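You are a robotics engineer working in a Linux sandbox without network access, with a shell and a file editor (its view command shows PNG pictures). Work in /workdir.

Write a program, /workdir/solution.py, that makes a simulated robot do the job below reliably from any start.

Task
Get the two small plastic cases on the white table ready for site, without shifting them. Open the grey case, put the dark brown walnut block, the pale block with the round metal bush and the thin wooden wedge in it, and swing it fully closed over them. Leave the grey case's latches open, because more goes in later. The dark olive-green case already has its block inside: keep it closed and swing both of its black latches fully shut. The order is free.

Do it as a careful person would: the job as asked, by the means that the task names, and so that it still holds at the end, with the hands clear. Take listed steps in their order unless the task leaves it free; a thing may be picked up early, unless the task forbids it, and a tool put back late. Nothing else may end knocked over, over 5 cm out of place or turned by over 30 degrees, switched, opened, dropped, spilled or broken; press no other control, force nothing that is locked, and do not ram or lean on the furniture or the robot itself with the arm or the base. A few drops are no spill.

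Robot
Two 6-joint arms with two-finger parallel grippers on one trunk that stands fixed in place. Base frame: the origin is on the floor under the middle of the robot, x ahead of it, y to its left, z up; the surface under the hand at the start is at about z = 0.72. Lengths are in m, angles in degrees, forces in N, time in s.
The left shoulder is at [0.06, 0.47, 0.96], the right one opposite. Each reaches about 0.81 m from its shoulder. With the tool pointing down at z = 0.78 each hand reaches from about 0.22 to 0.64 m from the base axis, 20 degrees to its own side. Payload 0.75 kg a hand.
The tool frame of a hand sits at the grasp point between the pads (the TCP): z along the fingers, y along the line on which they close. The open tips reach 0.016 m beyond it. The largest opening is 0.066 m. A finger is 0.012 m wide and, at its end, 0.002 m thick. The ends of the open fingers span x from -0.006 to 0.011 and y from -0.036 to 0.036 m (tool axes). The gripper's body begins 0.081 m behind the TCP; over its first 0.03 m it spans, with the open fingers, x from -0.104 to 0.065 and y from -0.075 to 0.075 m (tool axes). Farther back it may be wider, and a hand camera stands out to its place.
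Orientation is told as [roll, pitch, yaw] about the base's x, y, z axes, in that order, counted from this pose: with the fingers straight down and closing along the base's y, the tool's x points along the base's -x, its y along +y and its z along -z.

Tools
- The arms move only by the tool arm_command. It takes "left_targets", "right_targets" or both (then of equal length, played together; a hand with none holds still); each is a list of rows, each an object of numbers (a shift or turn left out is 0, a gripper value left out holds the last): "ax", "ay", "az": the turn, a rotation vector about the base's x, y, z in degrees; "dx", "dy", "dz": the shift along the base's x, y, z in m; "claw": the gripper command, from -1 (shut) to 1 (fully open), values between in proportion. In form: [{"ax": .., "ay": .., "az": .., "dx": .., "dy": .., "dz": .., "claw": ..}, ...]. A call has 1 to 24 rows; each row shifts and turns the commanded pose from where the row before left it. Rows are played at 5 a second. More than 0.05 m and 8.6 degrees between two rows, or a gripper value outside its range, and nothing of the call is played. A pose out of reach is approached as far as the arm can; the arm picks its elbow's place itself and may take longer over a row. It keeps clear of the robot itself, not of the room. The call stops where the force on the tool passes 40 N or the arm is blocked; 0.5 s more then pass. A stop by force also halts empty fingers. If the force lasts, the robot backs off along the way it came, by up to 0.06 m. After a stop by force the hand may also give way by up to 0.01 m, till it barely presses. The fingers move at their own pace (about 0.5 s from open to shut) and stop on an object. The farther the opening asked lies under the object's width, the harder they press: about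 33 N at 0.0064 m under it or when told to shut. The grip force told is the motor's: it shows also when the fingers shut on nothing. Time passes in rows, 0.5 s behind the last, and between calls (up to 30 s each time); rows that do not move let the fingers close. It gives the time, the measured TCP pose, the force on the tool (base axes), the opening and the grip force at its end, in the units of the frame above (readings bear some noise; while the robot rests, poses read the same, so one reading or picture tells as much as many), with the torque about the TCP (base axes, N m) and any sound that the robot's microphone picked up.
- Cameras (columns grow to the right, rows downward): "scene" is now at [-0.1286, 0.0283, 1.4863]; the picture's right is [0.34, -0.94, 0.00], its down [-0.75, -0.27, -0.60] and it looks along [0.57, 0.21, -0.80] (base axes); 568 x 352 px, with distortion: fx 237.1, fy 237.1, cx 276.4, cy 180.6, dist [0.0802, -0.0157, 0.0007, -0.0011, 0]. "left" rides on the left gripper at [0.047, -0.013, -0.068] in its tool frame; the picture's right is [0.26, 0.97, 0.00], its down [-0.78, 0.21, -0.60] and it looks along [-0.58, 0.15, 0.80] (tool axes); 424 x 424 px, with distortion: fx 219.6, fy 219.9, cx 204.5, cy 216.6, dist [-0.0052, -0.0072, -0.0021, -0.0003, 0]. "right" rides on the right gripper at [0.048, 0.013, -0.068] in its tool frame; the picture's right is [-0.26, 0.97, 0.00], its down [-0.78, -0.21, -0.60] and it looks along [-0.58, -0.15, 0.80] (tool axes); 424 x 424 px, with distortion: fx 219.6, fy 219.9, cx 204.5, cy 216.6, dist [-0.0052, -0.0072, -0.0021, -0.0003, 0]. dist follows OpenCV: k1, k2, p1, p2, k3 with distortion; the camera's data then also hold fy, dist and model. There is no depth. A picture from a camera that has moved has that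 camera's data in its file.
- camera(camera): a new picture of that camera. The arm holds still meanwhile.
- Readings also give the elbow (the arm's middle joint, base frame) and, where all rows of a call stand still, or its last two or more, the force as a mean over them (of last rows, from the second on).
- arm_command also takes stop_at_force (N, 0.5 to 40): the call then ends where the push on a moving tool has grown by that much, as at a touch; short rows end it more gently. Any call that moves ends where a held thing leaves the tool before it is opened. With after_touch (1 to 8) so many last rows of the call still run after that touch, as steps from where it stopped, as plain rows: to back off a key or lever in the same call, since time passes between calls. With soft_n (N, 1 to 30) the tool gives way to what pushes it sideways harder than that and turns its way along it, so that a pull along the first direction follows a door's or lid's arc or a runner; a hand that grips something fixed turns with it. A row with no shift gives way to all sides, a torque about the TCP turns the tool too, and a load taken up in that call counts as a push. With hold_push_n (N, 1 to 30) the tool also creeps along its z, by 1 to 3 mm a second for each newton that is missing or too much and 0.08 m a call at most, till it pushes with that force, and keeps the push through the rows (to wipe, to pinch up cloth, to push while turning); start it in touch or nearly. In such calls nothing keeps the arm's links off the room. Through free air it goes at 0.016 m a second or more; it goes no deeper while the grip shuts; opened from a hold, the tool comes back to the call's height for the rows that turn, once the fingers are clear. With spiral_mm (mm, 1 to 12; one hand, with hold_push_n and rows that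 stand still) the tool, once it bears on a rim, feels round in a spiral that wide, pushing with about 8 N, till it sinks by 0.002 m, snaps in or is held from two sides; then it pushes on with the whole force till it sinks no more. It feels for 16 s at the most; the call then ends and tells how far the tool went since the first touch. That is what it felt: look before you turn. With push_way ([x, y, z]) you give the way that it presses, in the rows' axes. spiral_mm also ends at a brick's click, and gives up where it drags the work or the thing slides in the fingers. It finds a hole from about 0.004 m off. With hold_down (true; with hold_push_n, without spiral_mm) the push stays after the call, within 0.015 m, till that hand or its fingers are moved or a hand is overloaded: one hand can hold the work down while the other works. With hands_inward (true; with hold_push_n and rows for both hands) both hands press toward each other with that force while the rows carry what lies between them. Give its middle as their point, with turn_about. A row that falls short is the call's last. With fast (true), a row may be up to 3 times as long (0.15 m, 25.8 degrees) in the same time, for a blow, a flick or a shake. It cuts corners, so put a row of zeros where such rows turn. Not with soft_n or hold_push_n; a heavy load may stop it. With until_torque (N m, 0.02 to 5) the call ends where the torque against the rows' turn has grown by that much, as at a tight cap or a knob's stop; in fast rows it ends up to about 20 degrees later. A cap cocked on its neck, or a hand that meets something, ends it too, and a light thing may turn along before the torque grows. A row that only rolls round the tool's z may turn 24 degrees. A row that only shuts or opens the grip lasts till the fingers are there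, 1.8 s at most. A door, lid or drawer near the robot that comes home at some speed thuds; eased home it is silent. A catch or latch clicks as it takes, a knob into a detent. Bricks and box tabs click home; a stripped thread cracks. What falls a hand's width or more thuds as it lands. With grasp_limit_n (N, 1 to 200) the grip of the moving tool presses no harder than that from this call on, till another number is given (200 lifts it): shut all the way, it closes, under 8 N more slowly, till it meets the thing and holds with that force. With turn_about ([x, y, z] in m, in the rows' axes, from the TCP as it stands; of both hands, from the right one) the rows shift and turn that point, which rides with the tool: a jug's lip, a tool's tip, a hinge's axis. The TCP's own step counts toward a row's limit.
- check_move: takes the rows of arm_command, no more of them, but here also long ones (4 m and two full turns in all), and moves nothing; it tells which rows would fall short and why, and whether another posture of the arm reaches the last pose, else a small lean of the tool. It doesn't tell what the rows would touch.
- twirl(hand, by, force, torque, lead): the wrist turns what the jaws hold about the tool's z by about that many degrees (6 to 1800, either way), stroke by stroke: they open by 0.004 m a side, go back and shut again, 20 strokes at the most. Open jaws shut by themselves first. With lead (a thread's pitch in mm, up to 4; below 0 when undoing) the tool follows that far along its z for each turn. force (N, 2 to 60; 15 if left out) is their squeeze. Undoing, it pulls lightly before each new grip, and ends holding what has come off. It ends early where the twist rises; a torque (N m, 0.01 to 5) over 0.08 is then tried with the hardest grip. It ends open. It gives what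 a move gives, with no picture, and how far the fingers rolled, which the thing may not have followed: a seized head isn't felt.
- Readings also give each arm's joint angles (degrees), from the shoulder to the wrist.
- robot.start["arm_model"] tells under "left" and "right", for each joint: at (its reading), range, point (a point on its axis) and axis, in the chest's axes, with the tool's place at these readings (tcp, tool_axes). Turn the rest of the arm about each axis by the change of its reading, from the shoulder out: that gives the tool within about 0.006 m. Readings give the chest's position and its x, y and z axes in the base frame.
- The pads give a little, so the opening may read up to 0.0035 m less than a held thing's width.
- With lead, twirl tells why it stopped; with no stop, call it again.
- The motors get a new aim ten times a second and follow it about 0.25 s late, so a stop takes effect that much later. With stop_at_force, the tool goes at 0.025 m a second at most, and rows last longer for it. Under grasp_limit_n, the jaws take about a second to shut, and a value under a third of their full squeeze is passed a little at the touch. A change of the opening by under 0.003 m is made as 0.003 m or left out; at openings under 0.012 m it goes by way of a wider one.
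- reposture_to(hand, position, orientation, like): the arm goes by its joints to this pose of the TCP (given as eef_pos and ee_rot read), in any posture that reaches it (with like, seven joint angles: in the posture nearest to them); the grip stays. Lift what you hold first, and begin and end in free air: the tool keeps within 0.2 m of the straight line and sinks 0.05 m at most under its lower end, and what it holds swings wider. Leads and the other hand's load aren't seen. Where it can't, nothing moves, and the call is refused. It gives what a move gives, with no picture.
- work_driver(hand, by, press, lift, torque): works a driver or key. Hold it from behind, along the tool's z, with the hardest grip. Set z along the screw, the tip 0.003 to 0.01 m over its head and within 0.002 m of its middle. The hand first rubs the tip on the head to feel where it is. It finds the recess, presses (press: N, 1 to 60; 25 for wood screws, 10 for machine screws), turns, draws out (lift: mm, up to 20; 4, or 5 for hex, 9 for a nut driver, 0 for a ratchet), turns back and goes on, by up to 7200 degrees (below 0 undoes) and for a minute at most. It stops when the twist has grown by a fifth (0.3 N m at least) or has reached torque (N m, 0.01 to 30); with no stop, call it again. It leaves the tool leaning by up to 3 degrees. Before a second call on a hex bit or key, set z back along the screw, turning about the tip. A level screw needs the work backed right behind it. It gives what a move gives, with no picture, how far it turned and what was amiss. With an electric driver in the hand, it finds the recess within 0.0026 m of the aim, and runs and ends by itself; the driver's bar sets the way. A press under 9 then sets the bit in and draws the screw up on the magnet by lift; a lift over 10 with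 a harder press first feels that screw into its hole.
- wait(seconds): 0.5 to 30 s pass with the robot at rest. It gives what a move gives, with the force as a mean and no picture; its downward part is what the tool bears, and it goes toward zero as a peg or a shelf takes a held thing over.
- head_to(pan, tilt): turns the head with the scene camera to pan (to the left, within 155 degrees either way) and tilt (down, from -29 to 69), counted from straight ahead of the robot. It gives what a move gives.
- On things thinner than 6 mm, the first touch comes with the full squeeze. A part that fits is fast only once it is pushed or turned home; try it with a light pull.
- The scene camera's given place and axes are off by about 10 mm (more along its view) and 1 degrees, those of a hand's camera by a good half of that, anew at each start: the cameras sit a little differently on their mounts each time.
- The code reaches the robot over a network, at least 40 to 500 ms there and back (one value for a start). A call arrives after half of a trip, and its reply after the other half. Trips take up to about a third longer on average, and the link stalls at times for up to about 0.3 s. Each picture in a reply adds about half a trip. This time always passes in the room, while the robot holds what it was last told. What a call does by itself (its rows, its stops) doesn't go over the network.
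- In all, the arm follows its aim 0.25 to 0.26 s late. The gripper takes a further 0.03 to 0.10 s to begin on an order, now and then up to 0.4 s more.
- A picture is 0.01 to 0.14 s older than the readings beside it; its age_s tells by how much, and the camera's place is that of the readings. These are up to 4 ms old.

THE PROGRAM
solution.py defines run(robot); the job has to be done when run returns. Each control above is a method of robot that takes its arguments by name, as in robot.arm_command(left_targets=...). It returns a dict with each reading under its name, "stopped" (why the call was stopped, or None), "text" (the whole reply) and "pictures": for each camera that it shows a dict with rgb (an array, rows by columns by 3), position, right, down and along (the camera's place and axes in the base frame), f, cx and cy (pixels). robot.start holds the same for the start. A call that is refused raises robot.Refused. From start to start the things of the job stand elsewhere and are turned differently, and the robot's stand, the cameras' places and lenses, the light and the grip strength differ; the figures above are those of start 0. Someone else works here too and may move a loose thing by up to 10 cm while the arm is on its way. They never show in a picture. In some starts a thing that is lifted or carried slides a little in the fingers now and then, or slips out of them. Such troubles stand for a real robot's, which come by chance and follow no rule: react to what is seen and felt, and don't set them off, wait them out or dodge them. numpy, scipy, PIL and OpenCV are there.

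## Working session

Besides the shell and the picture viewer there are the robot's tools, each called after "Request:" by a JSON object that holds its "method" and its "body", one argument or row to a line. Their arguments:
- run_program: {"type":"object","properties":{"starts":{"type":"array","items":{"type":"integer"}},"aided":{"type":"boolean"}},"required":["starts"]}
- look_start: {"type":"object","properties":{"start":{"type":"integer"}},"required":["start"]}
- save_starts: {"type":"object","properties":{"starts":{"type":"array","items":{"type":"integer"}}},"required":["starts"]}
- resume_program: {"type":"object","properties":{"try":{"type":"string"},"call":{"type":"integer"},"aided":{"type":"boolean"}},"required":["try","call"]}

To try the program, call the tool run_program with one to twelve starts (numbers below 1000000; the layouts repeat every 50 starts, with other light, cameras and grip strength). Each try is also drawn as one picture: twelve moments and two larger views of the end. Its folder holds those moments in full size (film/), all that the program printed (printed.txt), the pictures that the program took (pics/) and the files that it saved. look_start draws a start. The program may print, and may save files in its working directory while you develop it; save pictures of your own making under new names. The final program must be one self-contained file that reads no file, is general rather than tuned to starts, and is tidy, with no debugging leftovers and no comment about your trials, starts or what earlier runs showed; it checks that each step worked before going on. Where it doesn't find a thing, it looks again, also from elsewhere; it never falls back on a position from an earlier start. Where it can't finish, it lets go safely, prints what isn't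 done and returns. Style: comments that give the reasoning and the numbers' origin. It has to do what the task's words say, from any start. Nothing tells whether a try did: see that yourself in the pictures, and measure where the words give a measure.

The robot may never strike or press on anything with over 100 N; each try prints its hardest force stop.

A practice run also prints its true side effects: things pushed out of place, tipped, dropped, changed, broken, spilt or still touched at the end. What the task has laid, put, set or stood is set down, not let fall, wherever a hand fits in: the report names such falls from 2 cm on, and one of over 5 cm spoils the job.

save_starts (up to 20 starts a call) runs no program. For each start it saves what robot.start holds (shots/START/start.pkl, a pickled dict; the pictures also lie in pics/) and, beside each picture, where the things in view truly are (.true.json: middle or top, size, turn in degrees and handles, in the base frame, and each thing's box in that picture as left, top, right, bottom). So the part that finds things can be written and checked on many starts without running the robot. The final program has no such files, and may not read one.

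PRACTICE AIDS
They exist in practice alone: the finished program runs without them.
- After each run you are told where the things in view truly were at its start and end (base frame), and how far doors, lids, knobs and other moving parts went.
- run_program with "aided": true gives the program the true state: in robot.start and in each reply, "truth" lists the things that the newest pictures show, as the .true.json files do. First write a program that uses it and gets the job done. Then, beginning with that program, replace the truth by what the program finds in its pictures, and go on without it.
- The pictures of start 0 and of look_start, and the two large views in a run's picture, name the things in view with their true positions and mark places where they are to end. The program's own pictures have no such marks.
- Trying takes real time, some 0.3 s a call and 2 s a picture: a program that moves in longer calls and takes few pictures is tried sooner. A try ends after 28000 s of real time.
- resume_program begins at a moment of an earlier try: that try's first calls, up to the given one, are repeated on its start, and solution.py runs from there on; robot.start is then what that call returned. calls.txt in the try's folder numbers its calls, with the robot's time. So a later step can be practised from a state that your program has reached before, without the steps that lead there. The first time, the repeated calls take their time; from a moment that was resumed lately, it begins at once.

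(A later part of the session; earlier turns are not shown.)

View /workdir/dev/m1.png

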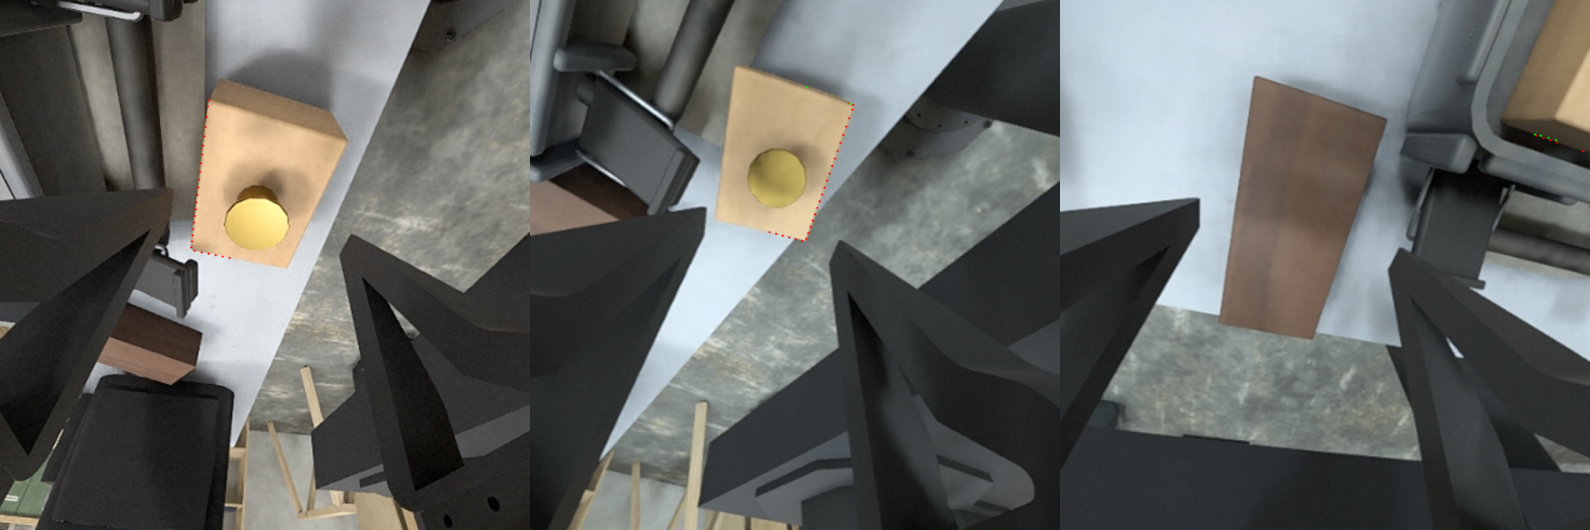

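```bash
cd /workdir && wc -l src/*.py && cat src/10_arm.py src/20_view.py
```

```text
  296 src/10_arm.py
  118 src/20_view.py
  188 src/30_shapes.py
  183 src/40_calib.py
  196 src/50_find.py
  155 src/60_plan.py
  482 src/70_job.py
 1618 total
import contextlib
import copy
import functools
import itertools

import cv2
import numpy as np
from scipy.ndimage import gaussian_filter1d
from scipy.spatial import ConvexHull
from scipy.spatial.transform import Rotation

UP = np.array([0.0, 0.0, 1.0])
TOOL_DOWN = np.diag([-1.0, 1.0, -1.0])      # the tool's axes at roll = pitch = yaw = 0
FULL_GAP = 0.066
TABLE = 0.72


class Trouble(Exception):
    """A step that did not work; the text says what was seen."""


def turn(vector):
    """Rotation matrix of a rotation vector in radians."""
    return cv2.Rodrigues(np.asarray(vector, float))[0]


def turn_between(a, b):
    """Rotation vector, in radians, that takes the axes a to the axes b."""
    return Rotation.from_matrix(b @ a.T).as_rotvec()


def about(axis, degrees):
    return turn(np.eye(3)["xyz".index(axis)] * np.radians(degrees))


def tool_axes(roll=0.0, pitch=0.0, yaw=0.0):
    return about("z", yaw) @ about("y", pitch) @ about("x", roll) @ TOOL_DOWN


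def unit(v):
    return v / np.maximum(np.linalg.norm(v, axis=-1, keepdims=True), 1e-12)


def joined(a, b):
    """The pose b, given in the frame a."""
    return a[0] + a[1] @ b[0], a[1] @ b[1]


def inverted(pose):
    return -pose[1].T @ pose[0], pose[1].T


def raised(pose, height):
    return pose[0] + height * UP, pose[1]


def backed(pose, length):
    """A tool pose drawn back along the fingers."""
    return pose[0] - length * pose[1][:, 2], pose[1]


def apart(a, b):
    """How far two poses differ, at the most, for points 0.05 m from their origin."""
    return np.linalg.norm(a[0] - b[0]) + 0.05 * np.linalg.norm(turn_between(a[1], b[1]))


def cross(a, b):
    """np.cross, without its overhead on small arrays."""
    return a[..., [1, 2, 0]] * b[..., [2, 0, 1]] - a[..., [2, 0, 1]] * b[..., [1, 2, 0]]


def steps(a, b, length, angle):
    """Poses from a (left out) to b, no more than that length and angle apart."""
    shift, spin = b[0] - a[0], turn_between(a[1], b[1])
    count = int(np.ceil(max(np.linalg.norm(shift) / length, np.linalg.norm(spin) / angle, 1e-3)))
    return [(a[0] + shift * k / count, turn(spin * k / count) @ a[1]) for k in range(1, count + 1)]


# ---------------------------------------------------------------- the arms

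class Arm:
    """One arm, worked in true poses.

    The motors' readings differ from the true joint angles by fixed offsets, and the hand's
    camera sits off its nominal mount. Both are found by calibrate(); from then on every pose
    that goes in or out of this class is a true one.
    """

    JOINTS = [0, 1, 3, 4, 5, 6]             # the third entry of the readings is no joint

    def __init__(self, robot, side):
        self.robot, self.side = robot, side
        start = robot.start
        model = start["arm_model"][side]
        chest, chest_axes = np.array(start["chest position"]), np.array(start["chest axes"])
        self.at = np.radians(model["at"])[self.JOINTS]
        self.limits = np.radians(model["range"])[self.JOINTS]
        self.points = chest + np.array(model["point"])[self.JOINTS] @ chest_axes
        self.axes = unit(np.array(model["axis"])[self.JOINTS] @ chest_axes)
        self.tcp = chest + np.array(model["tcp"]) @ chest_axes
        self.tool = Rotation.from_matrix((np.array(model["tool_axes"]) @ chest_axes).T).as_matrix()
        self.offsets = np.zeros(6)
        self.take(start)
        self.command = self.read
        self.sag = np.zeros(6)              # shift and turn by which the command must lead, besides the play
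        self.lead, self.slack = np.zeros(6), np.zeros(6)    # each joint's last lead, and its play beyond the usual
        place, axes = camera_pose(start["pictures"][side])
        self.nominal_mount = (self.read[1].T @ (place - self.read[0]), self.read[1].T @ axes)
        self.mount = self.nominal_mount
        self.white = np.zeros(3)            # the table's colour in this hand's camera
        self.clarity = 0.9                  # how strongly edges show in it, against a good camera
        self.heard = ""

    def forward(self, q):
        """Tool place and axes, and each joint's point and axis, at the joint angles q."""
        axes, shift, points, ways = np.eye(3), np.zeros(3), [], []
        for point, axis, angle in zip(self.points, self.axes, q - self.at):
            points.append(axes @ point + shift)
            ways.append(axes @ axis)
            axes = axes @ turn(axis * angle)
            shift = points[-1] - axes @ point
        return axes @ self.tcp + shift, axes @ self.tool, np.array(points), np.array(ways)

    def inverse(self, place, axes, q):
        """Joint angles near q for a tool pose (damped Newton steps), and whether they reach it."""
        q = q.copy()
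        for _ in range(40):
            p, r, points, ways = self.forward(q)
            error = np.r_[place - p, 0.2 * turn_between(r, axes)]
            if np.abs(error).max() < 1e-5:
                return q, True
            jacobian = np.r_[cross(ways, p - points).T, 0.2 * ways.T]
            step = np.linalg.solve(jacobian.T @ jacobian + 1e-6 * np.eye(6), jacobian.T @ error)
            q += step * min(1.0, 0.3 / np.abs(step).max())
        return q, False

    def take(self, reply):
        """Take the readings of a reply."""
        self.reply = reply
        self.read = (np.array(reply[self.side + "_eef_pos"]), tool_axes(*reply[self.side + "_ee_rot"]))
        rounded = np.radians(reply[self.side + "_joint angles"])[self.JOINTS]
        self.q = self.polish(*self.read, rounded)
        self.gap = reply[self.side + "_finger_gap"]
        self.force = np.array(reply[self.side + "_wrist_force"])

    def polish(self, place, axes, q):
        """The angles are told to 0.1 degree only; the pose is finer, except near a singularity."""
        finer, reached = self.inverse(place, axes, q)
        return finer if reached and np.abs(finer - q).max() < 0.1 else q

    @property
    def pose(self):
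        return self.forward(self.q + self.offsets)[:2]

    def solve(self, pose, near=None):
        """True joint angles for a pose, or None if it is out of reach or at a joint's end.

        Without near, the posture is the usual one, with the elbow up and the wrist not flipped.
        """
        if near is None:
            wrist = pose[0] - 0.2 * pose[1][:, 2] - self.points[0]
            heading = np.arctan2(wrist[1], wrist[0]) * self.axes[0, 2]
            near = np.r_[heading, np.radians([15, 85, 0, 70, 0])]
            _, axes, _, ways = self.forward(near)
            near[5] = turn_between(axes, pose[1]) @ ways[5]
        q, reached = self.inverse(*pose, near)
        q[5] = (q[5] + np.pi) % (2 * np.pi) - np.pi
        room = np.minimum(q - self.offsets - self.limits[:, 0], self.limits[:, 1] - q + self.offsets)
        return q if reached and room.min() > 0.04 else None

    def play(self, q):
        """How far friction lets each joint trail its command, as measured on moves through free air.

        At the shoulder it grows with the load, that is, with how far out the hand is.
        """
        place, axes = self.forward(q)[:2]
        out = np.linalg.norm((place - 0.1 * axes[:, 2] - self.points[1])[:2])
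        return np.maximum(np.radians([0.15, 0.38 + 1.5 * out, 0.38, 0.12, 0.2, 0.18]) + self.slack, 0.001)

    def send(self, rows, **options):
        reply = self.robot.arm_command(**{self.side + "_targets": rows}, **options)
        self.take(reply)
        self.heard += str(reply.get("heard", ""))
        return reply["stopped"] or next((key for key in reply if "out of reach" in key), None)

    def move(self, *poses, pace=0.03, claw=None, free=True, **options):
        """Take the tool through these poses by at most pace (m) a row. Returns why it stopped, or None.

        The way starts at the measured pose, and each joint's command leads by its play. What a move
        falls short is made good in the next, unless the hand is not free but guided by a thing.
        """
        path, last = [self.q + self.offsets], self.pose
        for pose in poses:
            for step in steps(last, pose, pace, min(0.11, 4 * pace)):
                path.append(self.solve(step, path[-1]))
                if path[-1] is None or np.abs(path[-1] - path[-2]).max() > 1:
                    raise Trouble(f"the {self.side} arm can't reach {pose[0].round(3)}")
            last = pose
        shift, spin = self.sag[:3], turn(self.sag[3:])
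        lead = self.inverse(self.command[0] - shift, spin.T @ self.command[1], self.q)[0] - self.q
        commands = [self.command]
        for k, (a, b) in enumerate(zip(path, path[1:])):
            play = self.play(b)
            lead = np.clip(lead + play * (b - a) / 0.0005, -play, play)
            for q in ([a, b] if k == 0 else [b]):       # the first row only takes up the play
                place, axes = self.forward(q - self.offsets + lead)[:2]
                commands += steps(commands[-1], (place + shift, spin @ axes), 0.048, 0.145)     # a row's limits
        rows = []
        for a, b in zip(commands, commands[1:]):
            values = np.r_[b[0] - a[0], np.degrees(turn_between(a[1], b[1]))]
            rows.append(dict(zip(("dx", "dy", "dz", "ax", "ay", "az"), values.tolist())))
            if claw is not None:
                rows[-1]["claw"] = 2 * claw / FULL_GAP - 1
        calls = (self.send(rows[first:first + 24], **options) for first in range(0, len(rows), 24))
        stopped = next(filter(None, calls), None)
        if stopped or apart(last, self.pose) > 0.035:
            # After a stop the robot goes on from where it stands; else from the command that holds it there.
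            self.command = self.read if self.reply["stopped"] else (self.read[0] + shift, spin @ self.read[1])
            return stopped or "it fell short"
        self.command = commands[-1]
        if free:
            self.learn(path[-1] - path[0], path[-1] - self.q - self.offsets, lead)
        return None

    def learn(self, way, short, lead):
        """Learn from how far (joint angles) a move fell short.

        Where a joint has turned back on a short way, half of that is put down to its play: then the
        lead for the other direction stays as it was, and small corrections don't swing to and fro.
        """
        if np.abs(way[:3]).max() < 0.15:
            short = 0.8 * short
            half = np.where(lead * self.lead < 0, short / 2, 0)
            self.slack = np.clip(self.slack + half * np.sign(lead), -0.003, 0.006)
            short -= half
        else:
            self.slack /= 2
        self.lead = lead
        now, wanted = self.forward(self.q), self.forward(self.q + short)
        self.sag += np.r_[wanted[0] - now[0], turn_between(now[1], wanted[1])]

    def go(self, *poses, **options):
        """A move that nothing is meant to stop. With the elbow stretched, friction alone can; then it goes on."""
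        for _ in range(3):
            stopped = self.move(*poses, **options)
            if not stopped:
                return
            if "force" not in stopped or self.q[2] > np.radians(60):
                break
            poses = poses[np.argmin([apart(pose, self.pose) for pose in poses]):]
        raise Trouble(f"the {self.side} arm was stopped: {stopped}")

    def reach(self, pose, within=0.001, **options):
        """Move through free air until the tool is that near the pose."""
        for _ in range(5):
            self.go(pose, **options)
            if np.abs(self.pose[0] - pose[0]).max() < within:
                return

    def feel(self, pose, pace):
        """A short move; says whether it arrived or something held it back.

        The joints give about 0.5 mm for each newton, which tells a touch better than the force reading does.
        """
        way, learnt = unit(pose[0] - self.pose[0]), (self.sag.copy(), self.slack.copy())
        self.go(pose, pace=pace)
        note("   feel", ((self.pose[0] - pose[0]) * 1000).round(1), self.force)
        if (pose[0] - self.pose[0]) @ way < 0.006:
            return True
        self.sag, self.slack = learnt
        return False

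    def way(self, *poses):
        """Close-set poses and joint angles on straight lines through far ones, or None if out of reach.

        The tool turns as it would if the joints went evenly, so it goes round the way that they allow.
        """
        way = [(self.pose, self.q + self.offsets)]
        for pose in poses:
            (first, start), goal = way[-1], self.solve(pose)
            if goal is None:
                return None
            count = int(max(np.linalg.norm(pose[0] - first[0]) / 0.029, np.abs(goal - start).max() / 0.08)) + 1
            for t in np.arange(1, count + 1) / count:
                step = first[0] + (pose[0] - first[0]) * t, self.forward(start + (goal - start) * t)[1]
                q = self.solve(step, way[-1][1])
                if q is None or np.abs(q - way[-1][1]).max() > 0.6:
                    return None
                way.append((step, q))
        return way[1:]

    def grip(self, gap, **options):
        self.send([{"claw": 2 * gap / FULL_GAP - 1}] * 3, **options)

    def look(self):
        return View(self, self.robot.camera(camera=self.side)["pictures"][self.side])


# ---------------------------------------------------------------- pictures

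# Corners of a hull round one shut finger (tool frame), as measured in the hand's own pictures.
FINGER_HULL = np.array([[0.010, 0, 0.017], [-0.003, -0.001, 0.016], [0.023, 0.025, -0.045], [0.023, 0.045, -0.045],
                        [0.028, -0.001, -0.052], [-0.020, -0.001, -0.06], [-0.025, 0.04, -0.065], [-0.01, -0.001, -0.08]])


def camera_pose(picture):
    """Place of a picture's camera and its axes (columns: right, down, along), as told."""
    axes = np.array([picture["right"], picture["down"], picture["along"]]).T
    return np.array(picture["position"], float), Rotation.from_matrix(axes).as_matrix()


class View:
    """A picture of a hand's camera together with the pose that it was taken from."""

    def __init__(self, arm, picture):
        self.arm, self.gap = arm, arm.gap
        self.rgb = np.ascontiguousarray(picture["rgb"], np.uint8)
        self.height, self.width = self.rgb.shape[:2]
        self.focal = np.array([picture["f"], picture.get("fy", picture["f"])])
        self.centre = np.array([picture["cx"], picture["cy"]])
        self.dist = np.array(picture.get("dist", np.zeros(5)), float)
        # The told camera pose is fresher than the last move's readings, so take the joints from it.
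        place, axes = camera_pose(picture)
        tool = axes @ arm.nominal_mount[1].T
        self.q = arm.polish(place - tool @ arm.nominal_mount[0], tool, arm.q)
        self.locate()
        self.tints = {}
        # The square root evens out the contrast between black plastic and the white table.
        self.image = cv2.GaussianBlur(np.sqrt(self.rgb.astype(np.float32) / 255), (0, 0), 0.7)

    def locate(self):
        """Work out the camera's true pose from the arm's present calibration."""
        self.tcp, self.tool, self.joint_points, self.joint_axes = self.arm.forward(self.q + self.arm.offsets)
        self.place = self.tcp + self.tool @ self.arm.mount[0]
        self.axes = self.tool @ self.arm.mount[1]
        self._clear = None

    @property
    def clear(self):
        """Mask of the pixels that the hand's own fingers leave free."""
        if self._clear is None:
            mask = np.pad(np.ones((self.height - 6, self.width - 6), np.uint8), 3)
            for side in (1, -1):
                finger = (FINGER_HULL + [0, self.gap / 2, 0]) * [1, side, 1]
                outline = self.project(self.tcp + finger @ self.tool.T).round().astype(np.int32)
                cv2.fillConvexPoly(mask, cv2.convexHull(outline), 0)
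            self._clear = mask
        return self._clear

    @property
    def logs(self):
        return np.log(cv2.GaussianBlur(self.rgb.astype(np.float32), (0, 0), 1) + 4)

    def tint(self, colour):
        """How well (0 to 1) each pixel has that colour.

        Against the table's white, log(R/G) and log(G/B) measure 0.25 and 0.17 on walnut, 0.22 and
        0.3 to 0.8 on pale wood and brass, and stay under 0.12 and 0.25 on the cases and the rag.
        """
        if colour not in self.tints:
            logs = self.logs - self.arm.white
            red, yellow = logs[..., 0] - logs[..., 1], logs[..., 1] - logs[..., 2]
            if colour == "dark":
                margin = np.minimum(red - 0.13, red - yellow + 0.01)
            elif colour == "pale":      # red no longer counts where it is clipped
                margin = np.minimum(np.where(self.rgb[..., 0] > 245, 1, red - 0.12), yellow - np.maximum(red, 0.22))
            else:                       # black
                margin = 0.1 * (-0.9 - logs[..., 1])
            self.tints[colour] = np.clip(0.5 + margin / 0.06, 0, 1).astype(np.float32)
        return self.tints[colour]

    def pixels(self, local):
        """Pixels of points in the camera's frame; far outside the picture for points behind it."""
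        z = np.maximum(local[..., 2], 1e-4)
        x, y = np.clip(local[..., 0] / z, -1.8, 1.8), np.clip(local[..., 1] / z, -1.8, 1.8)
        k1, k2, p1, p2, k3 = self.dist
        rr = x * x + y * y
        radial = 1 + rr * (k1 + rr * (k2 + rr * k3))
        bent = np.stack([x * radial + 2 * p1 * x * y + p2 * (rr + 2 * x * x),
                         y * radial + 2 * p2 * x * y + p1 * (rr + 2 * y * y)], -1)
        return bent * self.focal + self.centre

    def project(self, points):
        return self.pixels((points - self.place) @ self.axes)

    def local_rays(self, pixels):
        """Directions (z = 1) of pixels in the camera's frame."""
        matrix = np.array([[self.focal[0], 0, self.centre[0]], [0, self.focal[1], self.centre[1]], [0, 0, 1]])
        flat = cv2.undistortPoints(np.asarray(pixels, float).reshape(-1, 1, 2), matrix, self.dist)
        return np.c_[flat.reshape(-1, 2), np.ones(len(flat))]

    def on_level(self, pixels, z):
        """Where the pixels' rays meet the height z."""
        rays = self.local_rays(pixels) @ self.axes.T
        return self.place + rays * ((z - self.place[2]) / np.minimum(rays[:, 2], -1e-3))[:, None]

    def sees(self, points):
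        """Whether points lie within the picture and clear of the hand's own fingers."""
        return sample(self.clear, self.project(points)) > 0


def sample(image, pixels):
    """Bilinear values of an image at an array of pixels of any shape."""
    flat = np.asarray(pixels, np.float32).reshape(-1, 2)
    count = len(flat)
    flat = np.pad(flat, ((0, 512 - count % 512), (0, 0))).reshape(-1, 512, 2)   # remap wants a 2D map
    values = cv2.remap(image, flat, None, cv2.INTER_LINEAR, borderMode=cv2.BORDER_REPLICATE)
    return values.reshape(-1, *image.shape[2:])[:count].reshape(*pixels.shape[:-1], *image.shape[2:])


def table_white(views):
    """The logarithm of the table's colour in one camera: the brightest fifth of its pictures."""
    logs = [view.logs.reshape(-1, 3) for view in views]
    return np.median([np.median(v[v.sum(1) > np.percentile(v.sum(1), 80)], 0) for v in logs], 0)
```

```bash
cd /workdir && cat src/30_shapes.py src/40_calib.py
```

```text
# ---------------------------------------------------------------- shapes

class Solid:
    """A convex body: its corners, its faces' planes, and points along its edges."""

    def __init__(self, corners, spacing=0.005):
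        self.corners = np.array(corners, float)
        self.bounds = np.array([self.corners.min(0), self.corners.max(0)])
        hull = ConvexHull(self.corners)
        self.planes = np.unique(hull.equations.round(6), axis=0)
        edges = []
        for face, neighbours in enumerate(hull.neighbors):
            for other in neighbours[neighbours > face]:
                normals = hull.equations[[face, other], :3]
                if normals[0] @ normals[1] < 0.999:
                    a, b = self.corners[np.intersect1d(hull.simplices[face], hull.simplices[other])]
                    count = int(np.ceil(np.linalg.norm(b - a) / spacing))
                    edges += [(a + (b - a) * (k + 0.5) / count, unit(b - a), *normals) for k in range(count)]
        self.points = np.array(edges)[:, 0]
        self.ways = np.array(edges)[:, 1:]      # for each point: along its edge, and its two faces' normals

    def moved(self, place, axes=np.eye(3)):
        other = copy.copy(self)
        other.corners, other.points = place + self.corners @ axes.T, place + self.points @ axes.T
        other.bounds = np.array([other.corners.min(0), other.corners.max(0)])
        other.ways = self.ways @ axes.T
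        normals = self.planes[:, :3] @ axes.T
        other.planes = np.c_[normals, self.planes[:, 3] - normals @ place]
        return other

    def distance(self, points):
        """How far points lie outside (a little too small near edges; below zero inside)."""
        return (points @ self.planes[:, :3].T + self.planes[:, 3]).max(-1)

    def hides(self, points, eye):
        """Whether the straight way from each point to the eye runs through this body."""
        outside = points @ self.planes[:, :3].T + self.planes[:, 3] + 0.0005
        change = (eye - points) @ self.planes[:, :3].T
        crossing = -outside / np.where(np.abs(change) < 1e-9, 1e-9, change)
        enters = np.where(change < 0, crossing, 0).max(-1).clip(0)
        leaves = np.where(change >= 0, crossing, 1).min(-1).clip(None, 1)
        return enters < leaves


def box(x, y, z, spacing=0.005):
    """A box from its three ranges in mm."""
    return Solid(np.array(list(itertools.product(x, y, z))) / 1000, spacing)


def moved(solids, place, axes=np.eye(3)):
    return [solid.moved(place, axes) for solid in solids]


def all_corners(solids):
    return np.vstack([solid.corners for solid in solids])


def clearance(these, those):
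    """The smallest distance between two groups of solids, counted up to 0.03 m."""
    least, bounds = 0.03, np.reshape([b.bounds for b in those], (-1, 2, 3))
    for a in these:
        for b, between in zip(those, np.maximum(bounds[:, 0] - a.bounds[1], a.bounds[0] - bounds[:, 1]).max(1)):
            if between < least:
                least = min(least, max(between, min(a.distance(b.points).min(), b.distance(a.points).min())))
    return least


def ring(x, y, radius, z):
    """Corners of a level rectangle with rounded corners; all in mm, the result in m."""
    return [np.array([x[i] + sx * radius * (np.cos(a) - 1), y[j] + sy * radius * (np.sin(a) - 1), z]) / 1000
            for i, sx in enumerate((-1, 1)) for j, sy in enumerate((-1, 1)) for a in np.radians([0, 30, 60, 90])]


@functools.lru_cache(maxsize=None)
def hand(gap):
    """The hand in its tool frame: the task's figures, and the fingers' taper as seen from the other hand."""
    half = 500 * gap
    finger = np.array([[x, half + y, z] for xs, thick, z in (((-2, 9), 2, 16), ((-26, 27), 25, -45), ((-26, 27), 26, -81))
                       for x in xs for y in (0, thick)]) / 1000
    return [Solid(finger), Solid(finger * [1, -1, 1]), box((-28, 28), (-76, 76), (-105, -80), 0.01),
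            box((25, 66), (-30, 30), (-100, -66), 0.01), box((-122, -28), (-45, 45), (-146, -92), 0.01),
            box((-40, 40), (-40, 40), (-235, -105), 0.01)]


FINGERTIP = np.array([0.0035, 0, 0.016])                    # midway between the tips
FOREARM = box((-40, 280), (-40, 40), (-40, 40), 0.02)       # from the wrist towards the elbow
ROBOT_BASE = box((-300, 185), (-700, 700), (600, 835), 0.02)    # with the margin that the robot keeps to it
TABLE_TOP = box((150, 1200), (-800, 1000), (1000 * TABLE - 30, 1000 * TABLE), 1)

# The two cases are one make, with bodies of different depth. They were measured in close pictures.
# Their frame lies in the middle of the hinge: x from the latches to the hinge, z up.
LID = [Solid(ring((-282.5, -4.5), (-104, 104), 18, 0) + ring((-281.5, -5.5), (-103, 103), 18, 22)
             + ring((-270.5, -16.5), (-92.5, 92.5), 10, 29), 0.008),
       box((-293.5, -281.5), (-35, 35), (7, 12.5))]                                         # its lip
LATCH = [box((-1, 3), (-20.5, 20.5), (-2, 54)), box((-9.5, -1), (-15.5, 15.5), (49, 54))]   # upright, about its pivot
LATCH_PIVOTS = np.array([[-0.2915, 0.0705, -0.038], [-0.2915, -0.0705, -0.038]])
LATCH_OPEN = 70
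FLOOR = -0.068                              # of the grey case
INSIDE = np.array([[-0.272, -0.015], [-0.094, 0.094]])


class Case:
    """A case where it stands, with the angles (degrees) of its lid and latches."""

    def __init__(self, name, depth):
        self.name, self.depth = name, depth / 1000
        self.state = np.zeros(4)                # the hinge's place, and the yaw in degrees
        self.lid, self.latches = 0.0, [LATCH_OPEN] * 2
        deep, handle = (-depth, -1), -depth / 2 - 8
        self.walls = [box((-286, -272), (-100, 100), deep, 0.008), box((-15, -3), (-100, 100), deep, 0.008),
                      box((-280, 0), (94, 108), deep, 0.008), box((-280, 0), (-108, -94), deep, 0.008)]
        self.body = [box((-277, -10), (-102, 102), deep, 0.008), box((-262, -22), (-108, 108), (-9, -1), 0.008),
                     box((-288, -276), (-87, 87), (-9, -1))]
        self.front = [Solid([np.array([-318.5 + 8 * np.cos(a), y, handle + 8 * np.sin(a)]) / 1000
                             for a in np.arange(8) * np.pi / 4 for y in (-51, 51)])]
        for side in (1, -1):                    # the ribs on either side of a latch
            self.front += [box((-291, -276), (41 * side, 48 * side), (8 - depth, -5)),
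                           box((-291, -274), (92.5 * side, 101 * side), (8 - depth, -4))]

    @property
    def frame(self):
        return self.state[:3], about("z", self.state[3])

    def at(self, point):
        place, axes = self.frame
        return place + axes @ point

    def local(self, points):
        place, axes = self.frame
        return (points - place) @ axes

    def lid_solids(self):
        place, axes = self.frame
        return moved(LID, place, axes @ about("y", self.lid))

    def latch_solids(self, which):
        return moved(LATCH, self.at(LATCH_PIVOTS[which]), self.frame[1] @ about("y", -self.latches[which]))

    def solids(self):
        body = self.walls if self.lid > 30 else self.body
        return self.lid_solids() + self.latch_solids(0) + self.latch_solids(1) + moved(body + self.front, *self.frame)

    def put(self, state=None, lid=None, latches=None):
        """A copy of the case, changed."""
        other = copy.copy(self)
        other.state = self.state if state is None else np.array(state, float)
        other.lid = self.lid if lid is None else lid
        other.latches = self.latches if latches is None else latches
        return other


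def disc(radius, z):
    return Solid([np.array([radius * np.cos(a), radius * np.sin(a), h]) / 1000
                  for a in np.arange(12) * np.pi / 6 for h in z])


class Piece:
    """One of the things that go into the case. Its frame lies in its middle: x along it, z up."""

    def __init__(self, name, colour, least, size, home, shape=None, middle=0.0):
        self.name, self.colour, self.size = name, colour, np.array(size) / 1000
        self.least = least                                          # the edge strength that counts as seeing it
        self.home, self.middle = np.array(home) / 1000, middle      # its place in the case; where along it to grip
        self.shape = shape or [box(*[(-side / 2, side / 2) for side in size])]
        self.pose, self.failed = None, []                           # and tool poses at which a grasp has failed
        self.fallen = False                                         # whether it last left the hand by slipping out

    def solids(self, pose=None):
        return moved(self.shape, *(pose or self.pose))

    def at_home(self, case):
        return self.solids(joined(case.frame, (np.r_[self.home, FLOOR + self.size[2] / 2], np.eye(3))))

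    def twins(self, rest):
        """Turns that look alike from above when the piece rests that way, but are not."""
        if self.name == "wedge" or (self.name == "bushed block" and rest[2, 2] < 0.5):
            return [np.eye(3), rest.T @ about("z", 180) @ rest]
        return [np.eye(3)]


def pieces():
    wedge = Solid(np.array([[x, y, z] for x, top in ((-45, 9), (45, -6)) for y in (-15, 15) for z in (-9, top)]) / 1000)
    bushed = [box((-40, 40), (-30, 30), (-20, 20)), disc(14, (41, 44)), disc(10, (20, 41))]
    return [Piece("wedge", "pale", 0.35, (90, 30, 18), (-147, -39), [wedge], -0.015),
            Piece("bushed block", "pale", 0.27, (80, 60, 40), (-219, 21), bushed),
            Piece("walnut block", "dark", 0.45, (130, 60, 40), (-99, 21))]


# ---------------------------------------------------------------- calibration

# An open finger's outline as its camera sees it (tool frame): outer ridge, tip edge, inner edge.
FINGER_OUTLINE = np.array([[0.0142, 0.0447, -0.012], [0.0084, 0.0334, 0.0152],
                           [-0.0007, 0.0326, 0.0135], [-0.012, 0.0355, -0.02]])


def fit_mount(arm, views):
    """Find where the camera sits from the outline of the open fingers; returns the fit's weights.

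    The fingers are the one thing that stays dark in the same pixels of all views.
    """
    light = np.percentile([view.rgb.mean(2) for view in views], 80, axis=0).astype(np.float32)
    light = cv2.resize(light, None, fx=3, fy=3, interpolation=cv2.INTER_CUBIC)
    dark = cv2.morphologyEx((light < 70).astype(np.uint8), cv2.MORPH_OPEN, np.ones((9, 9)))
    _, labels = cv2.connectedComponents(1 - dark)
    room = (labels == np.argmax(np.bincount(labels[labels > 0]))).astype(np.uint8)     # fills the fingers' windows
    distance = cv2.distanceTransform(room, cv2.DIST_L2, 5) - cv2.distanceTransform(1 - room, cv2.DIST_L2, 5)
    distance = cv2.GaussianBlur(distance, (0, 0), 1.5) / 3
    ridge, near, far, inner = FINGER_OUTLINE
    points = np.r_[np.linspace(ridge, near, 12)[:-1], np.linspace(near, far, 6)[1:-1], np.linspace(far, inner, 12)[1:]]
    points = np.r_[points, points * [1, -1, 1]]

    def mount(change):
        return arm.nominal_mount[0] + change[:3], turn(change[3:]) @ arm.nominal_mount[1]

    def misses(change):
        place, axes = mount(change)
        return sample(distance, views[0].pixels((points - place) @ axes) * 3 + 1)

    # The task puts a hand camera's error at a good half of 10 mm and 1 degree.
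    loose, change = np.diag([0.006 ** -2] * 3 + [0.01 ** -2] * 3), np.zeros(6)
    for tolerance in (20, 20, 10, 10, 5, 5, 2, 2, 1, 1, 1, 1):
        miss = misses(change)
        slopes = np.array([misses(change + step) - misses(change - step) for step in 3e-4 * np.eye(6)]).T / 6e-4
        weight = 1 / (1 + (miss / tolerance) ** 2) / 0.75 ** 2
        normal = slopes.T @ (weight[:, None] * slopes) + loose
        change -= np.linalg.solve(normal, slopes.T @ (weight * miss) + loose @ change)
    if np.median(np.abs(misses(change))) > 0.6:
        arm.mount = arm.nominal_mount
        return loose
    arm.mount = mount(change)
    return np.linalg.inv(np.linalg.inv(normal) + np.diag([0.0002 ** 2] * 3 + [0.003 ** 2] * 3))


def feature_tracks(views):
    """Spots that show in three or more views, each as a list of (view's index, ray)."""
    sift = cv2.SIFT_create(contrastThreshold=0.008, enable_precise_upscale=True)
    rays, looks = [], []
    for view in views:
        grey = (255 * np.sqrt(cv2.cvtColor(view.rgb, cv2.COLOR_RGB2GRAY) / 255)).astype(np.uint8)
        clear = cv2.erode(view.clear, np.ones((5, 5), np.uint8))
        spots, look = sift.detectAndCompute(grey, clear)
        if len(spots) < 2:
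            rays.append(np.zeros((0, 3)))
            looks.append(None)
            continue
        rays.append(view.local_rays([s.pt for s in spots]))
        looks.append(np.sqrt(look / look.sum(1, keepdims=True)))
    parent = {}

    def root(key):
        while parent.setdefault(key, key) != key:
            key = parent[key]
        return key

    matcher = cv2.BFMatcher()
    for a, b in itertools.combinations([k for k, look in enumerate(looks) if look is not None], 2):
        pairs = np.array([(m.queryIdx, m.trainIdx) for m, n in matcher.knnMatch(looks[a], looks[b], k=2)
                          if m.distance < 0.78 * n.distance])
        if len(pairs) < 12:
            continue
        _, fits = cv2.findEssentialMat(rays[a][pairs[:, 0], :2], rays[b][pairs[:, 1], :2], np.eye(3),
                                       cv2.RANSAC, 0.999, 1.0 / views[a].focal[0])
        if fits is not None and fits.sum() >= 12:
            for i, j in pairs[fits.ravel() > 0]:
                parent[root((a, i))] = root((b, j))
    groups = {}
    for key in list(parent):
        groups.setdefault(root(key), []).append(key)
    return [[(k, rays[k][i]) for k, i in group] for group in groups.values()
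            if len(group) >= 3 and len({k for k, _ in group}) == len(group)]


def adjust_bundle(arms, views, mount_weights):
    """Fit each arm's joint offsets and camera mount so that the tracked spots' rays meet.

    The mounts start from what the fingers told, and mount_weights says how firmly. Each view also
    gets a little play of its own, for the readings' rounding. Returns the share of rays that fit
    within a pixel and, for each arm, how far (m) a fingertip may still be off.
    """
    tracks = feature_tracks(views)
    if len(tracks) < 30:
        return 0.0, [1.0] * len(arms)
    which = np.array([k for track in tracks for k, _ in track])
    spot = np.array([n for n, track in enumerate(tracks) for _ in track])
    seen = np.array([ray for track in tracks for _, ray in track])
    count, shared, focal = len(views), 12 * len(arms), views[0].focal[0]
    first_mounts = [arm.mount for arm in arms]
    prior = np.zeros((shared + 6 * count,) * 2)
    for n, weight in enumerate(mount_weights):
        prior[12 * n:12 * n + 6, 12 * n:12 * n + 6] = np.diag(1 / np.radians([1.2, 1.2, 1.2, 3, 3, 3]) ** 2)
        prior[12 * n + 6:12 * n + 12, 12 * n + 6:12 * n + 12] = weight
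    prior[shared:, shared:] = np.diag(np.tile([0.0003 ** -2] * 3 + [0.0007 ** -2] * 3, count))
    state = np.zeros(len(prior))

    def cameras():
        for n, arm in enumerate(arms):
            own = state[12 * n:12 * n + 12]
            arm.offsets = own[:6].copy()
            arm.mount = (first_mounts[n][0] + own[6:9], turn(own[9:]) @ first_mounts[n][1])
        effect = np.c_[np.zeros((6 * count, shared)), np.eye(6 * count)]
        for k, view in enumerate(views):
            view.locate()
            block = effect[6 * k:6 * k + 6, 12 * arms.index(view.arm):]
            block[:3, :6] = cross(view.joint_axes, view.place - view.joint_points).T
            block[3:, :6] = view.joint_axes.T
            block[:3, 6:9] = block[3:, 9:12] = view.tool
        play = state[shared:].reshape(-1, 6)
        return (np.array([v.place + p[:3] for v, p in zip(views, play)])[which],
                np.array([turn(p[3:]) @ v.axes for v, p in zip(views, play)])[which], effect)

    def total(index, values, length):
        out = np.zeros((length,) + values.shape[1:])
        np.add.at(out, index, values)
        return out

    for tolerance in (20, 8, 3, 1, 0.6):        # pixels; it narrows as the fit closes in
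        places, axes, _ = cameras()
        ways = unit(np.einsum("nij,nj->ni", axes, seen))
        across = np.eye(3) - ways[:, :, None] * ways[:, None, :]
        points = np.linalg.solve(total(spot, across, len(tracks)) + 1e-9 * np.eye(3),
                                 total(spot, across @ places[:, :, None], len(tracks)))[:, :, 0]
        for _ in range(5):
            places, axes, effect = cameras()
            reach = points[spot] - places
            local = np.einsum("ni,nij->nj", reach, axes)
            depth = np.maximum(local[:, 2], 0.05)
            miss = (local[:, :2] / depth[:, None] - seen[:, :2]) * focal
            size = np.linalg.norm(miss, axis=1)
            weight = (local[:, 2] > 0.05) / (1 + (size / tolerance) ** 2) / 0.4 ** 2
            lens = np.concatenate([np.broadcast_to(np.eye(2), (len(miss), 2, 2)),
                                   -local[:, :2, None] / depth[:, None, None]], 2) * (focal / depth)[:, None, None]
            by_point = lens @ axes.transpose(0, 2, 1)
            by_camera = np.concatenate([-by_point, cross(by_point, reach[:, None, :])], 2)
            point_t, camera_t = (weight[:, None, None] * j.transpose(0, 2, 1) for j in (by_point, by_camera))
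            # The spots are taken out of the normal equations (Schur complement).
            own = total(spot, point_t @ by_point, len(tracks))
            own = np.linalg.inv(own + np.eye(3) * (1 + 1e-6 * np.trace(own, axis1=1, axis2=2))[:, None, None])
            pull = total(spot, point_t @ miss[:, :, None], len(tracks))
            link = total(spot * count + which, camera_t @ by_point, len(tracks) * count).reshape(-1, 6 * count, 3)
            normal = -np.einsum("pij,pkj->ik", link @ own, link, optimize=True)
            for k, block in enumerate(total(which, camera_t @ by_camera, count)):
                normal[6 * k:6 * k + 6, 6 * k:6 * k + 6] += block
            slope = total(which, camera_t @ miss[:, :, None], count).ravel() - (link @ own @ pull).sum(0).ravel()
            normal = effect.T @ normal @ effect + prior
            step = -np.linalg.solve(normal, effect.T @ slope + prior @ state)
            state += step
            points -= (own @ (pull + link.transpose(0, 2, 1) @ (effect @ step)[:, None]))[:, :, 0]
    cameras()
    spread, doubts = np.linalg.inv(normal), []
    for n, arm in enumerate(arms):
        view = next(v for v in views if v.arm is arm)
        lever = cross(view.joint_axes, view.tcp - view.joint_points).T
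        doubts.append(float(np.sqrt(np.trace(lever @ spread[12 * n:12 * n + 6, 12 * n:12 * n + 6] @ lever.T))))
    return float(np.mean(size < 1)), doubts


def calibrate(arms, views):
    """Calibrate the arms from views of the table; says whether the views agree well enough to trust it."""
    own = [[view for view in views if view.arm is arm] for arm in arms]
    weights = [fit_mount(arm, its) for arm, its in zip(arms, own)]
    for view in views:
        view.locate()
    share, doubts = adjust_bundle(arms, views, weights)
    note("calibration", round(share, 2), np.round(doubts, 4))
    good = share > 0.7 and max(doubts) < 0.003
    for arm, its in zip(arms, own):
        arm.white = table_white(its)
        arm.offsets *= good
    return good
```

```bash
cd /workdir && cat src/50_find.py
```

```text
# ---------------------------------------------------------------- fitting shapes to pictures

def visible_edges(view, solids, others):
    """Which of the solids' edge points show in a view, and which of these lie on an outline."""
    points, ways = np.vstack([s.points for s in solids]), np.vstack([s.ways for s in solids])
    facing = np.einsum("nkj,nj->nk", ways[:, 1:], view.place - points) > 0
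    outline = facing[:, 0] != facing[:, 1]
    crease = facing.all(1) & ((ways[:, 1] * ways[:, 2]).sum(1) < 0.5)
    shown = (outline | crease) & view.sees(points)
    for solid in solids + others:
        shown[shown] = ~solid.hides(points[shown], view.place)
    return shown, outline


def all_points(solids):
    return np.vstack([solid.points for solid in solids])


def edge_probes(view, solids, others):
    """For the edge points that show: their index, pixel, the way out across the edge, a weight, and whether on an outline."""
    shown, outline = visible_edges(view, solids, others)
    index = np.flatnonzero(shown)
    points, ways = all_points(solids)[index], np.vstack([s.ways for s in solids])[index]
    pixels = view.project(points)
    along = view.project(points + 0.005 * ways[:, 0]) - pixels
    across = unit(along)[:, ::-1] * [1, -1]
    outward = view.project(points + 0.001 * (ways[:, 1] + ways[:, 2])) - pixels
    across[(across * outward).sum(1) < 0] *= -1
    # An edge that is far off or seen end-on tells less, and a crease is fainter than an outline.
    weight = np.minimum(np.linalg.norm(along, axis=1) / 5, 1) * np.where(outline[index], 1, 0.5)
    return index, pixels, across, weight, outline[index]


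def edge_profiles(view, probes, reach, colour):
    """How much like an edge the picture is at each half pixel on a line across each edge point (0 to 1)."""
    _, pixels, across, _, outline = probes
    line = pixels[:, None] + across[:, None] * np.arange(-reach - 1, reach + 1.1, 0.5)[:, None]
    along = 1.5 * across[:, None, ::-1] * [1, -1]
    # Taking the mean along the edge first weakens grain, and edges that run another way.
    values = sum(sample(view.image, line + k * along) for k in (-1, 0, 1)) / 3
    step = np.linalg.norm(values[:, 4:] - values[:, :-4], axis=-1)
    peak = np.maximum(step - gaussian_filter1d(step, 5, axis=1, mode="nearest"), 0)
    profiles = peak / (peak + 0.04)
    if colour:                          # it has to lie inside the edge, and to end at an outline
        inner, outer = (sample(view.tint(colour), line[:, 2:-2] + k * across[:, None]) for k in (-2.5, 2.5))
        profiles *= inner * (1 - 0.6 * outer * outline[:, None])
    return profiles


def fit(views, shape, guess, spread, others=(), colour=None):
    """The state near the guess at which the edges of shape(state) lie best on the pictures' edges.

    spread tells for each number of the state how far off it may be. Returns the state and the
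    mean edge strength along the shape there, which is low when the thing isn't there.
    """
    state, spread, chance = np.array(guess, float), np.array(spread, float), np.random.default_rng(0)
    for scale in (1, 0.3):
        solids = shape(state)
        nudged = [all_points(shape(state + step)) for step in np.diag(0.05 * spread)]
        probes = [edge_probes(view, solids, list(others)) for view in views]
        weights = np.concatenate([probe[3] for probe in probes])
        if weights.sum() < 5:
            return state, 0.0
        # To first order a change of the state slides each point along its line across the edge.
        slopes = np.vstack([np.transpose([((view.project(p[index]) - pixels) * across).sum(1) / 0.05 for p in nudged])
                            for view, (index, pixels, across, *_) in zip(views, probes)])
        swing = np.linalg.norm(slopes, axis=1)
        reach = int(np.clip(2.5 * scale * np.percentile(swing, 80), 5, 50))
        profiles = np.vstack([edge_profiles(view, probe, reach, colour) for view, probe in zip(views, probes)])
        rows = np.arange(len(profiles))
        # Cross-entropy search: draw changes, keep the best, and narrow the draw and the blur together.
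        change, cloud = np.zeros(len(state)), np.eye(len(state)) * scale ** 2
        for _ in range(7):
            blur = np.sqrt(np.median(((slopes @ cloud) * slopes).sum(1)))
            table = gaussian_filter1d(profiles, 0.5 + 0.4 * blur, axis=1, mode="constant")
            trials = chance.multivariate_normal(change, cloud, 400)
            cells = np.rint(2 * (trials @ slopes.T + reach)).astype(int).clip(0, 4 * reach)
            doubt = (((state - guess) / spread + trials) ** 2).sum(1)
            best = trials[np.argsort(-(table[rows, cells] @ weights) * (1 - 0.01 * doubt))[:16]]
            change, cloud = best.mean(0), 0.15 * cloud + np.atleast_2d(np.cov(best.T))
        state = state + change * spread
    cells = np.rint(2 * (slopes @ change + reach)).astype(int).clip(2, 4 * reach - 2)
    strength = np.max([profiles[rows, cells + k] for k in range(-2, 3)], axis=0)
    return state, strength @ weights / (weights.sum() + 8) / views[0].arm.clarity      # a few points alone prove little


def top_view(views, xs, ys, z, picture=lambda view: view.image):
    """The mean of the views, laid on a grid at the height z: what lies at that height is sharp in it."""
    grid = np.stack([*np.meshgrid(xs, ys, indexing="ij"), np.full((len(xs), len(ys)), z)], -1)
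    total, weights = 0, 1e-3
    for view in views:
        steep = -unit(grid - view.place)[..., 2]
        weight = (view.sees(grid) * np.maximum(steep - 0.3, 0))[..., None]
        total = total + weight * sample(picture(view), view.project(grid)).reshape(*grid.shape[:2], -1)
        weights = weights + weight
    return (total / weights).astype(np.float32), weights[..., 0]


def case_guesses(views, case, count=5):
    """Likely states of a shut case, from the outline of its lid anywhere within the arms' reach."""
    cell, z = 0.004, TABLE + case.depth
    xs, ys = np.arange(0.25, 0.95, cell), np.arange(-0.55, 0.65, cell)
    top, _ = top_view(views, xs, ys, z + 0.025)
    top = cv2.GaussianBlur(top, (0, 0), 1)
    slope = np.stack(np.gradient(top, axis=(0, 1)))
    sides = [((x, y), 0) for x in (-0.133, 0.133) for y in np.arange(-0.08, 0.081, 0.004)]
    sides += [((x, y), 1) for y in (-0.102, 0.102) for x in np.arange(-0.112, 0.113, 0.004)]
    yaws, scores = np.arange(-45, 46, 3), []
    for yaw in yaws:
        axes, score = about("z", yaw)[:2, :2], 0
        for way in (0, 1):
            step = np.linalg.norm(np.tensordot(axes[:, way], slope, 1), axis=-1).astype(np.float32)
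            outline = np.zeros((91, 91), np.float32)
            for point in (p for p, w in sides if w == way):
                outline[tuple(np.rint(45 + axes @ point / cell).astype(int))] = 1
            score = score + cv2.filter2D(step / (step + 0.02), -1, outline, borderType=cv2.BORDER_CONSTANT)
        scores.append(score)
    scores, guesses = np.array(scores), []
    for _ in range(count):
        k, i, j = np.unravel_index(scores.argmax(), scores.shape)
        guesses.append(np.r_[np.array([xs[i], ys[j], z]) + about("z", yaws[k]) @ [0.1435, 0, 0], yaws[k]])
        scores[:, max(i - 4, 0):i + 5, max(j - 4, 0):j + 5] = 0
    return guesses


def fit_piece(views, piece, pose, spread, others):
    """Fit a piece's pose; spread holds how far it may be off along x, y, z (m) and about them (degrees)."""
    def posed(state):
        return pose[0] + state[:3], turn(np.radians(state[3:])) @ pose[1]

    state, strength = fit(views, lambda state: piece.solids(posed(state)), np.zeros(6),
                          np.maximum(spread, 1e-6), others, piece.colour)
    if clearance(piece.solids(posed(state)), others + [TABLE_TOP]) < -0.008:    # it has only borrowed other edges
        strength = 0.0
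    return strength, posed(state)


def piece_guesses(views, piece, count=3):
    """Likely poses of a piece, on its foot or on its side, from the patches of its colour."""
    cell = 0.004
    xs, ys = np.arange(0.18, 0.78, cell), np.arange(-0.3, 0.7, cell)
    spots = np.stack(np.meshgrid(*[np.arange(-24, 25) * cell] * 2, indexing="ij"), -1)
    guesses = []
    for rest in (np.eye(3), about("x", 90)):
        half = np.abs(rest @ piece.size) / 2
        z = TABLE + 0.003 + half[2]         # midway between the table and the case's floor
        top, _ = top_view(views, xs, ys, z, lambda view: view.tint(piece.colour))
        yaws, scores = np.arange(0, 180, 10), []
        for yaw in yaws:
            outside = (np.abs(spots @ about("z", yaw)[:2, :2]) - half[:2]).max(-1)
            inner, border = outside < 0, (outside > 0.004) & (outside < 0.024)
            scores.append(cv2.filter2D(top, -1, (inner / inner.sum() - border / border.sum()).astype(np.float32)))
        scores = np.array(scores)
        for _ in range(count):
            k, i, j = np.unravel_index(scores.argmax(), scores.shape)
            if scores[k, i, j] > 0.2:
                guesses += [(np.array([xs[i], ys[j], z]), about("z", yaws[k]) @ rest @ twin) for twin in piece.twins(rest)]
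            scores[:, max(i - 8, 0):i + 9, max(j - 8, 0):j + 9] = 0
    return guesses


def find_piece(views, piece, others):
    """The best fitting pose of a piece anywhere on the table or in the case, with its edge strength."""
    fits = [fit_piece(views, piece, guess, [0.008, 0.008, 0.003, 0, 0, 8], others) for guess in piece_guesses(views, piece)]
    return max(fits, key=lambda found: found[0], default=(0.0, None))


def follow_piece(views, piece, others):
    """Like find_piece, for near views of a piece that is expected at its last pose but may have been moved.

    Its long edges fit as well when it has been pushed lengthwise, so those places are tried too.
    """
    place, axes = piece.pose
    fits = [fit_piece(views, piece, (place + shift * axes[:, 0], axes), [0.005, 0.005, 0.002, 0, 0, 3], others)
            for shift in np.arange(-6, 7) * 0.016]
    fits.append(find_piece(views, piece, others))
    strength, pose = max(fits, key=lambda found: found[0] + 0.04 * (found[0] and apart(found[1], piece.pose) < 0.012))
    return fit_piece(views, piece, pose, [0.002, 0.002, 0.002, 0, 0, 1.5], others) if strength else (0.0, None)


def tall_things(views, cases):
    """Solids over the wide black patches on the table, such as the tool tote, up to 0.34 m high."""
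    cell = 0.005
    xs, ys = np.arange(0.24, 0.8, cell), np.arange(-0.5, 0.85, cell)
    black = top_view(views, xs, ys, TABLE, lambda view: view.tint("black"))[0][..., 0] > 0.9
    grid = np.stack([*np.meshgrid(xs, ys, indexing="ij"), np.full(black.shape, TABLE + 0.04)], -1)
    for case in cases:
        black &= case.body[0].moved(*case.frame).distance(grid) > 0.06
    count, labels = cv2.connectedComponents(cv2.morphologyEx(black.astype(np.uint8), cv2.MORPH_OPEN, np.ones((11, 11))))
    solids = []
    for label in range(1, count):
        outline = cv2.approxPolyDP(cv2.convexHull(np.argwhere(labels == label).astype(np.int32)), 1, True)[:, 0]
        solids.append(Solid([[xs[i], ys[j], z] for i, j in outline for z in (TABLE, TABLE + 0.34)], 0.01))
    return solids
```

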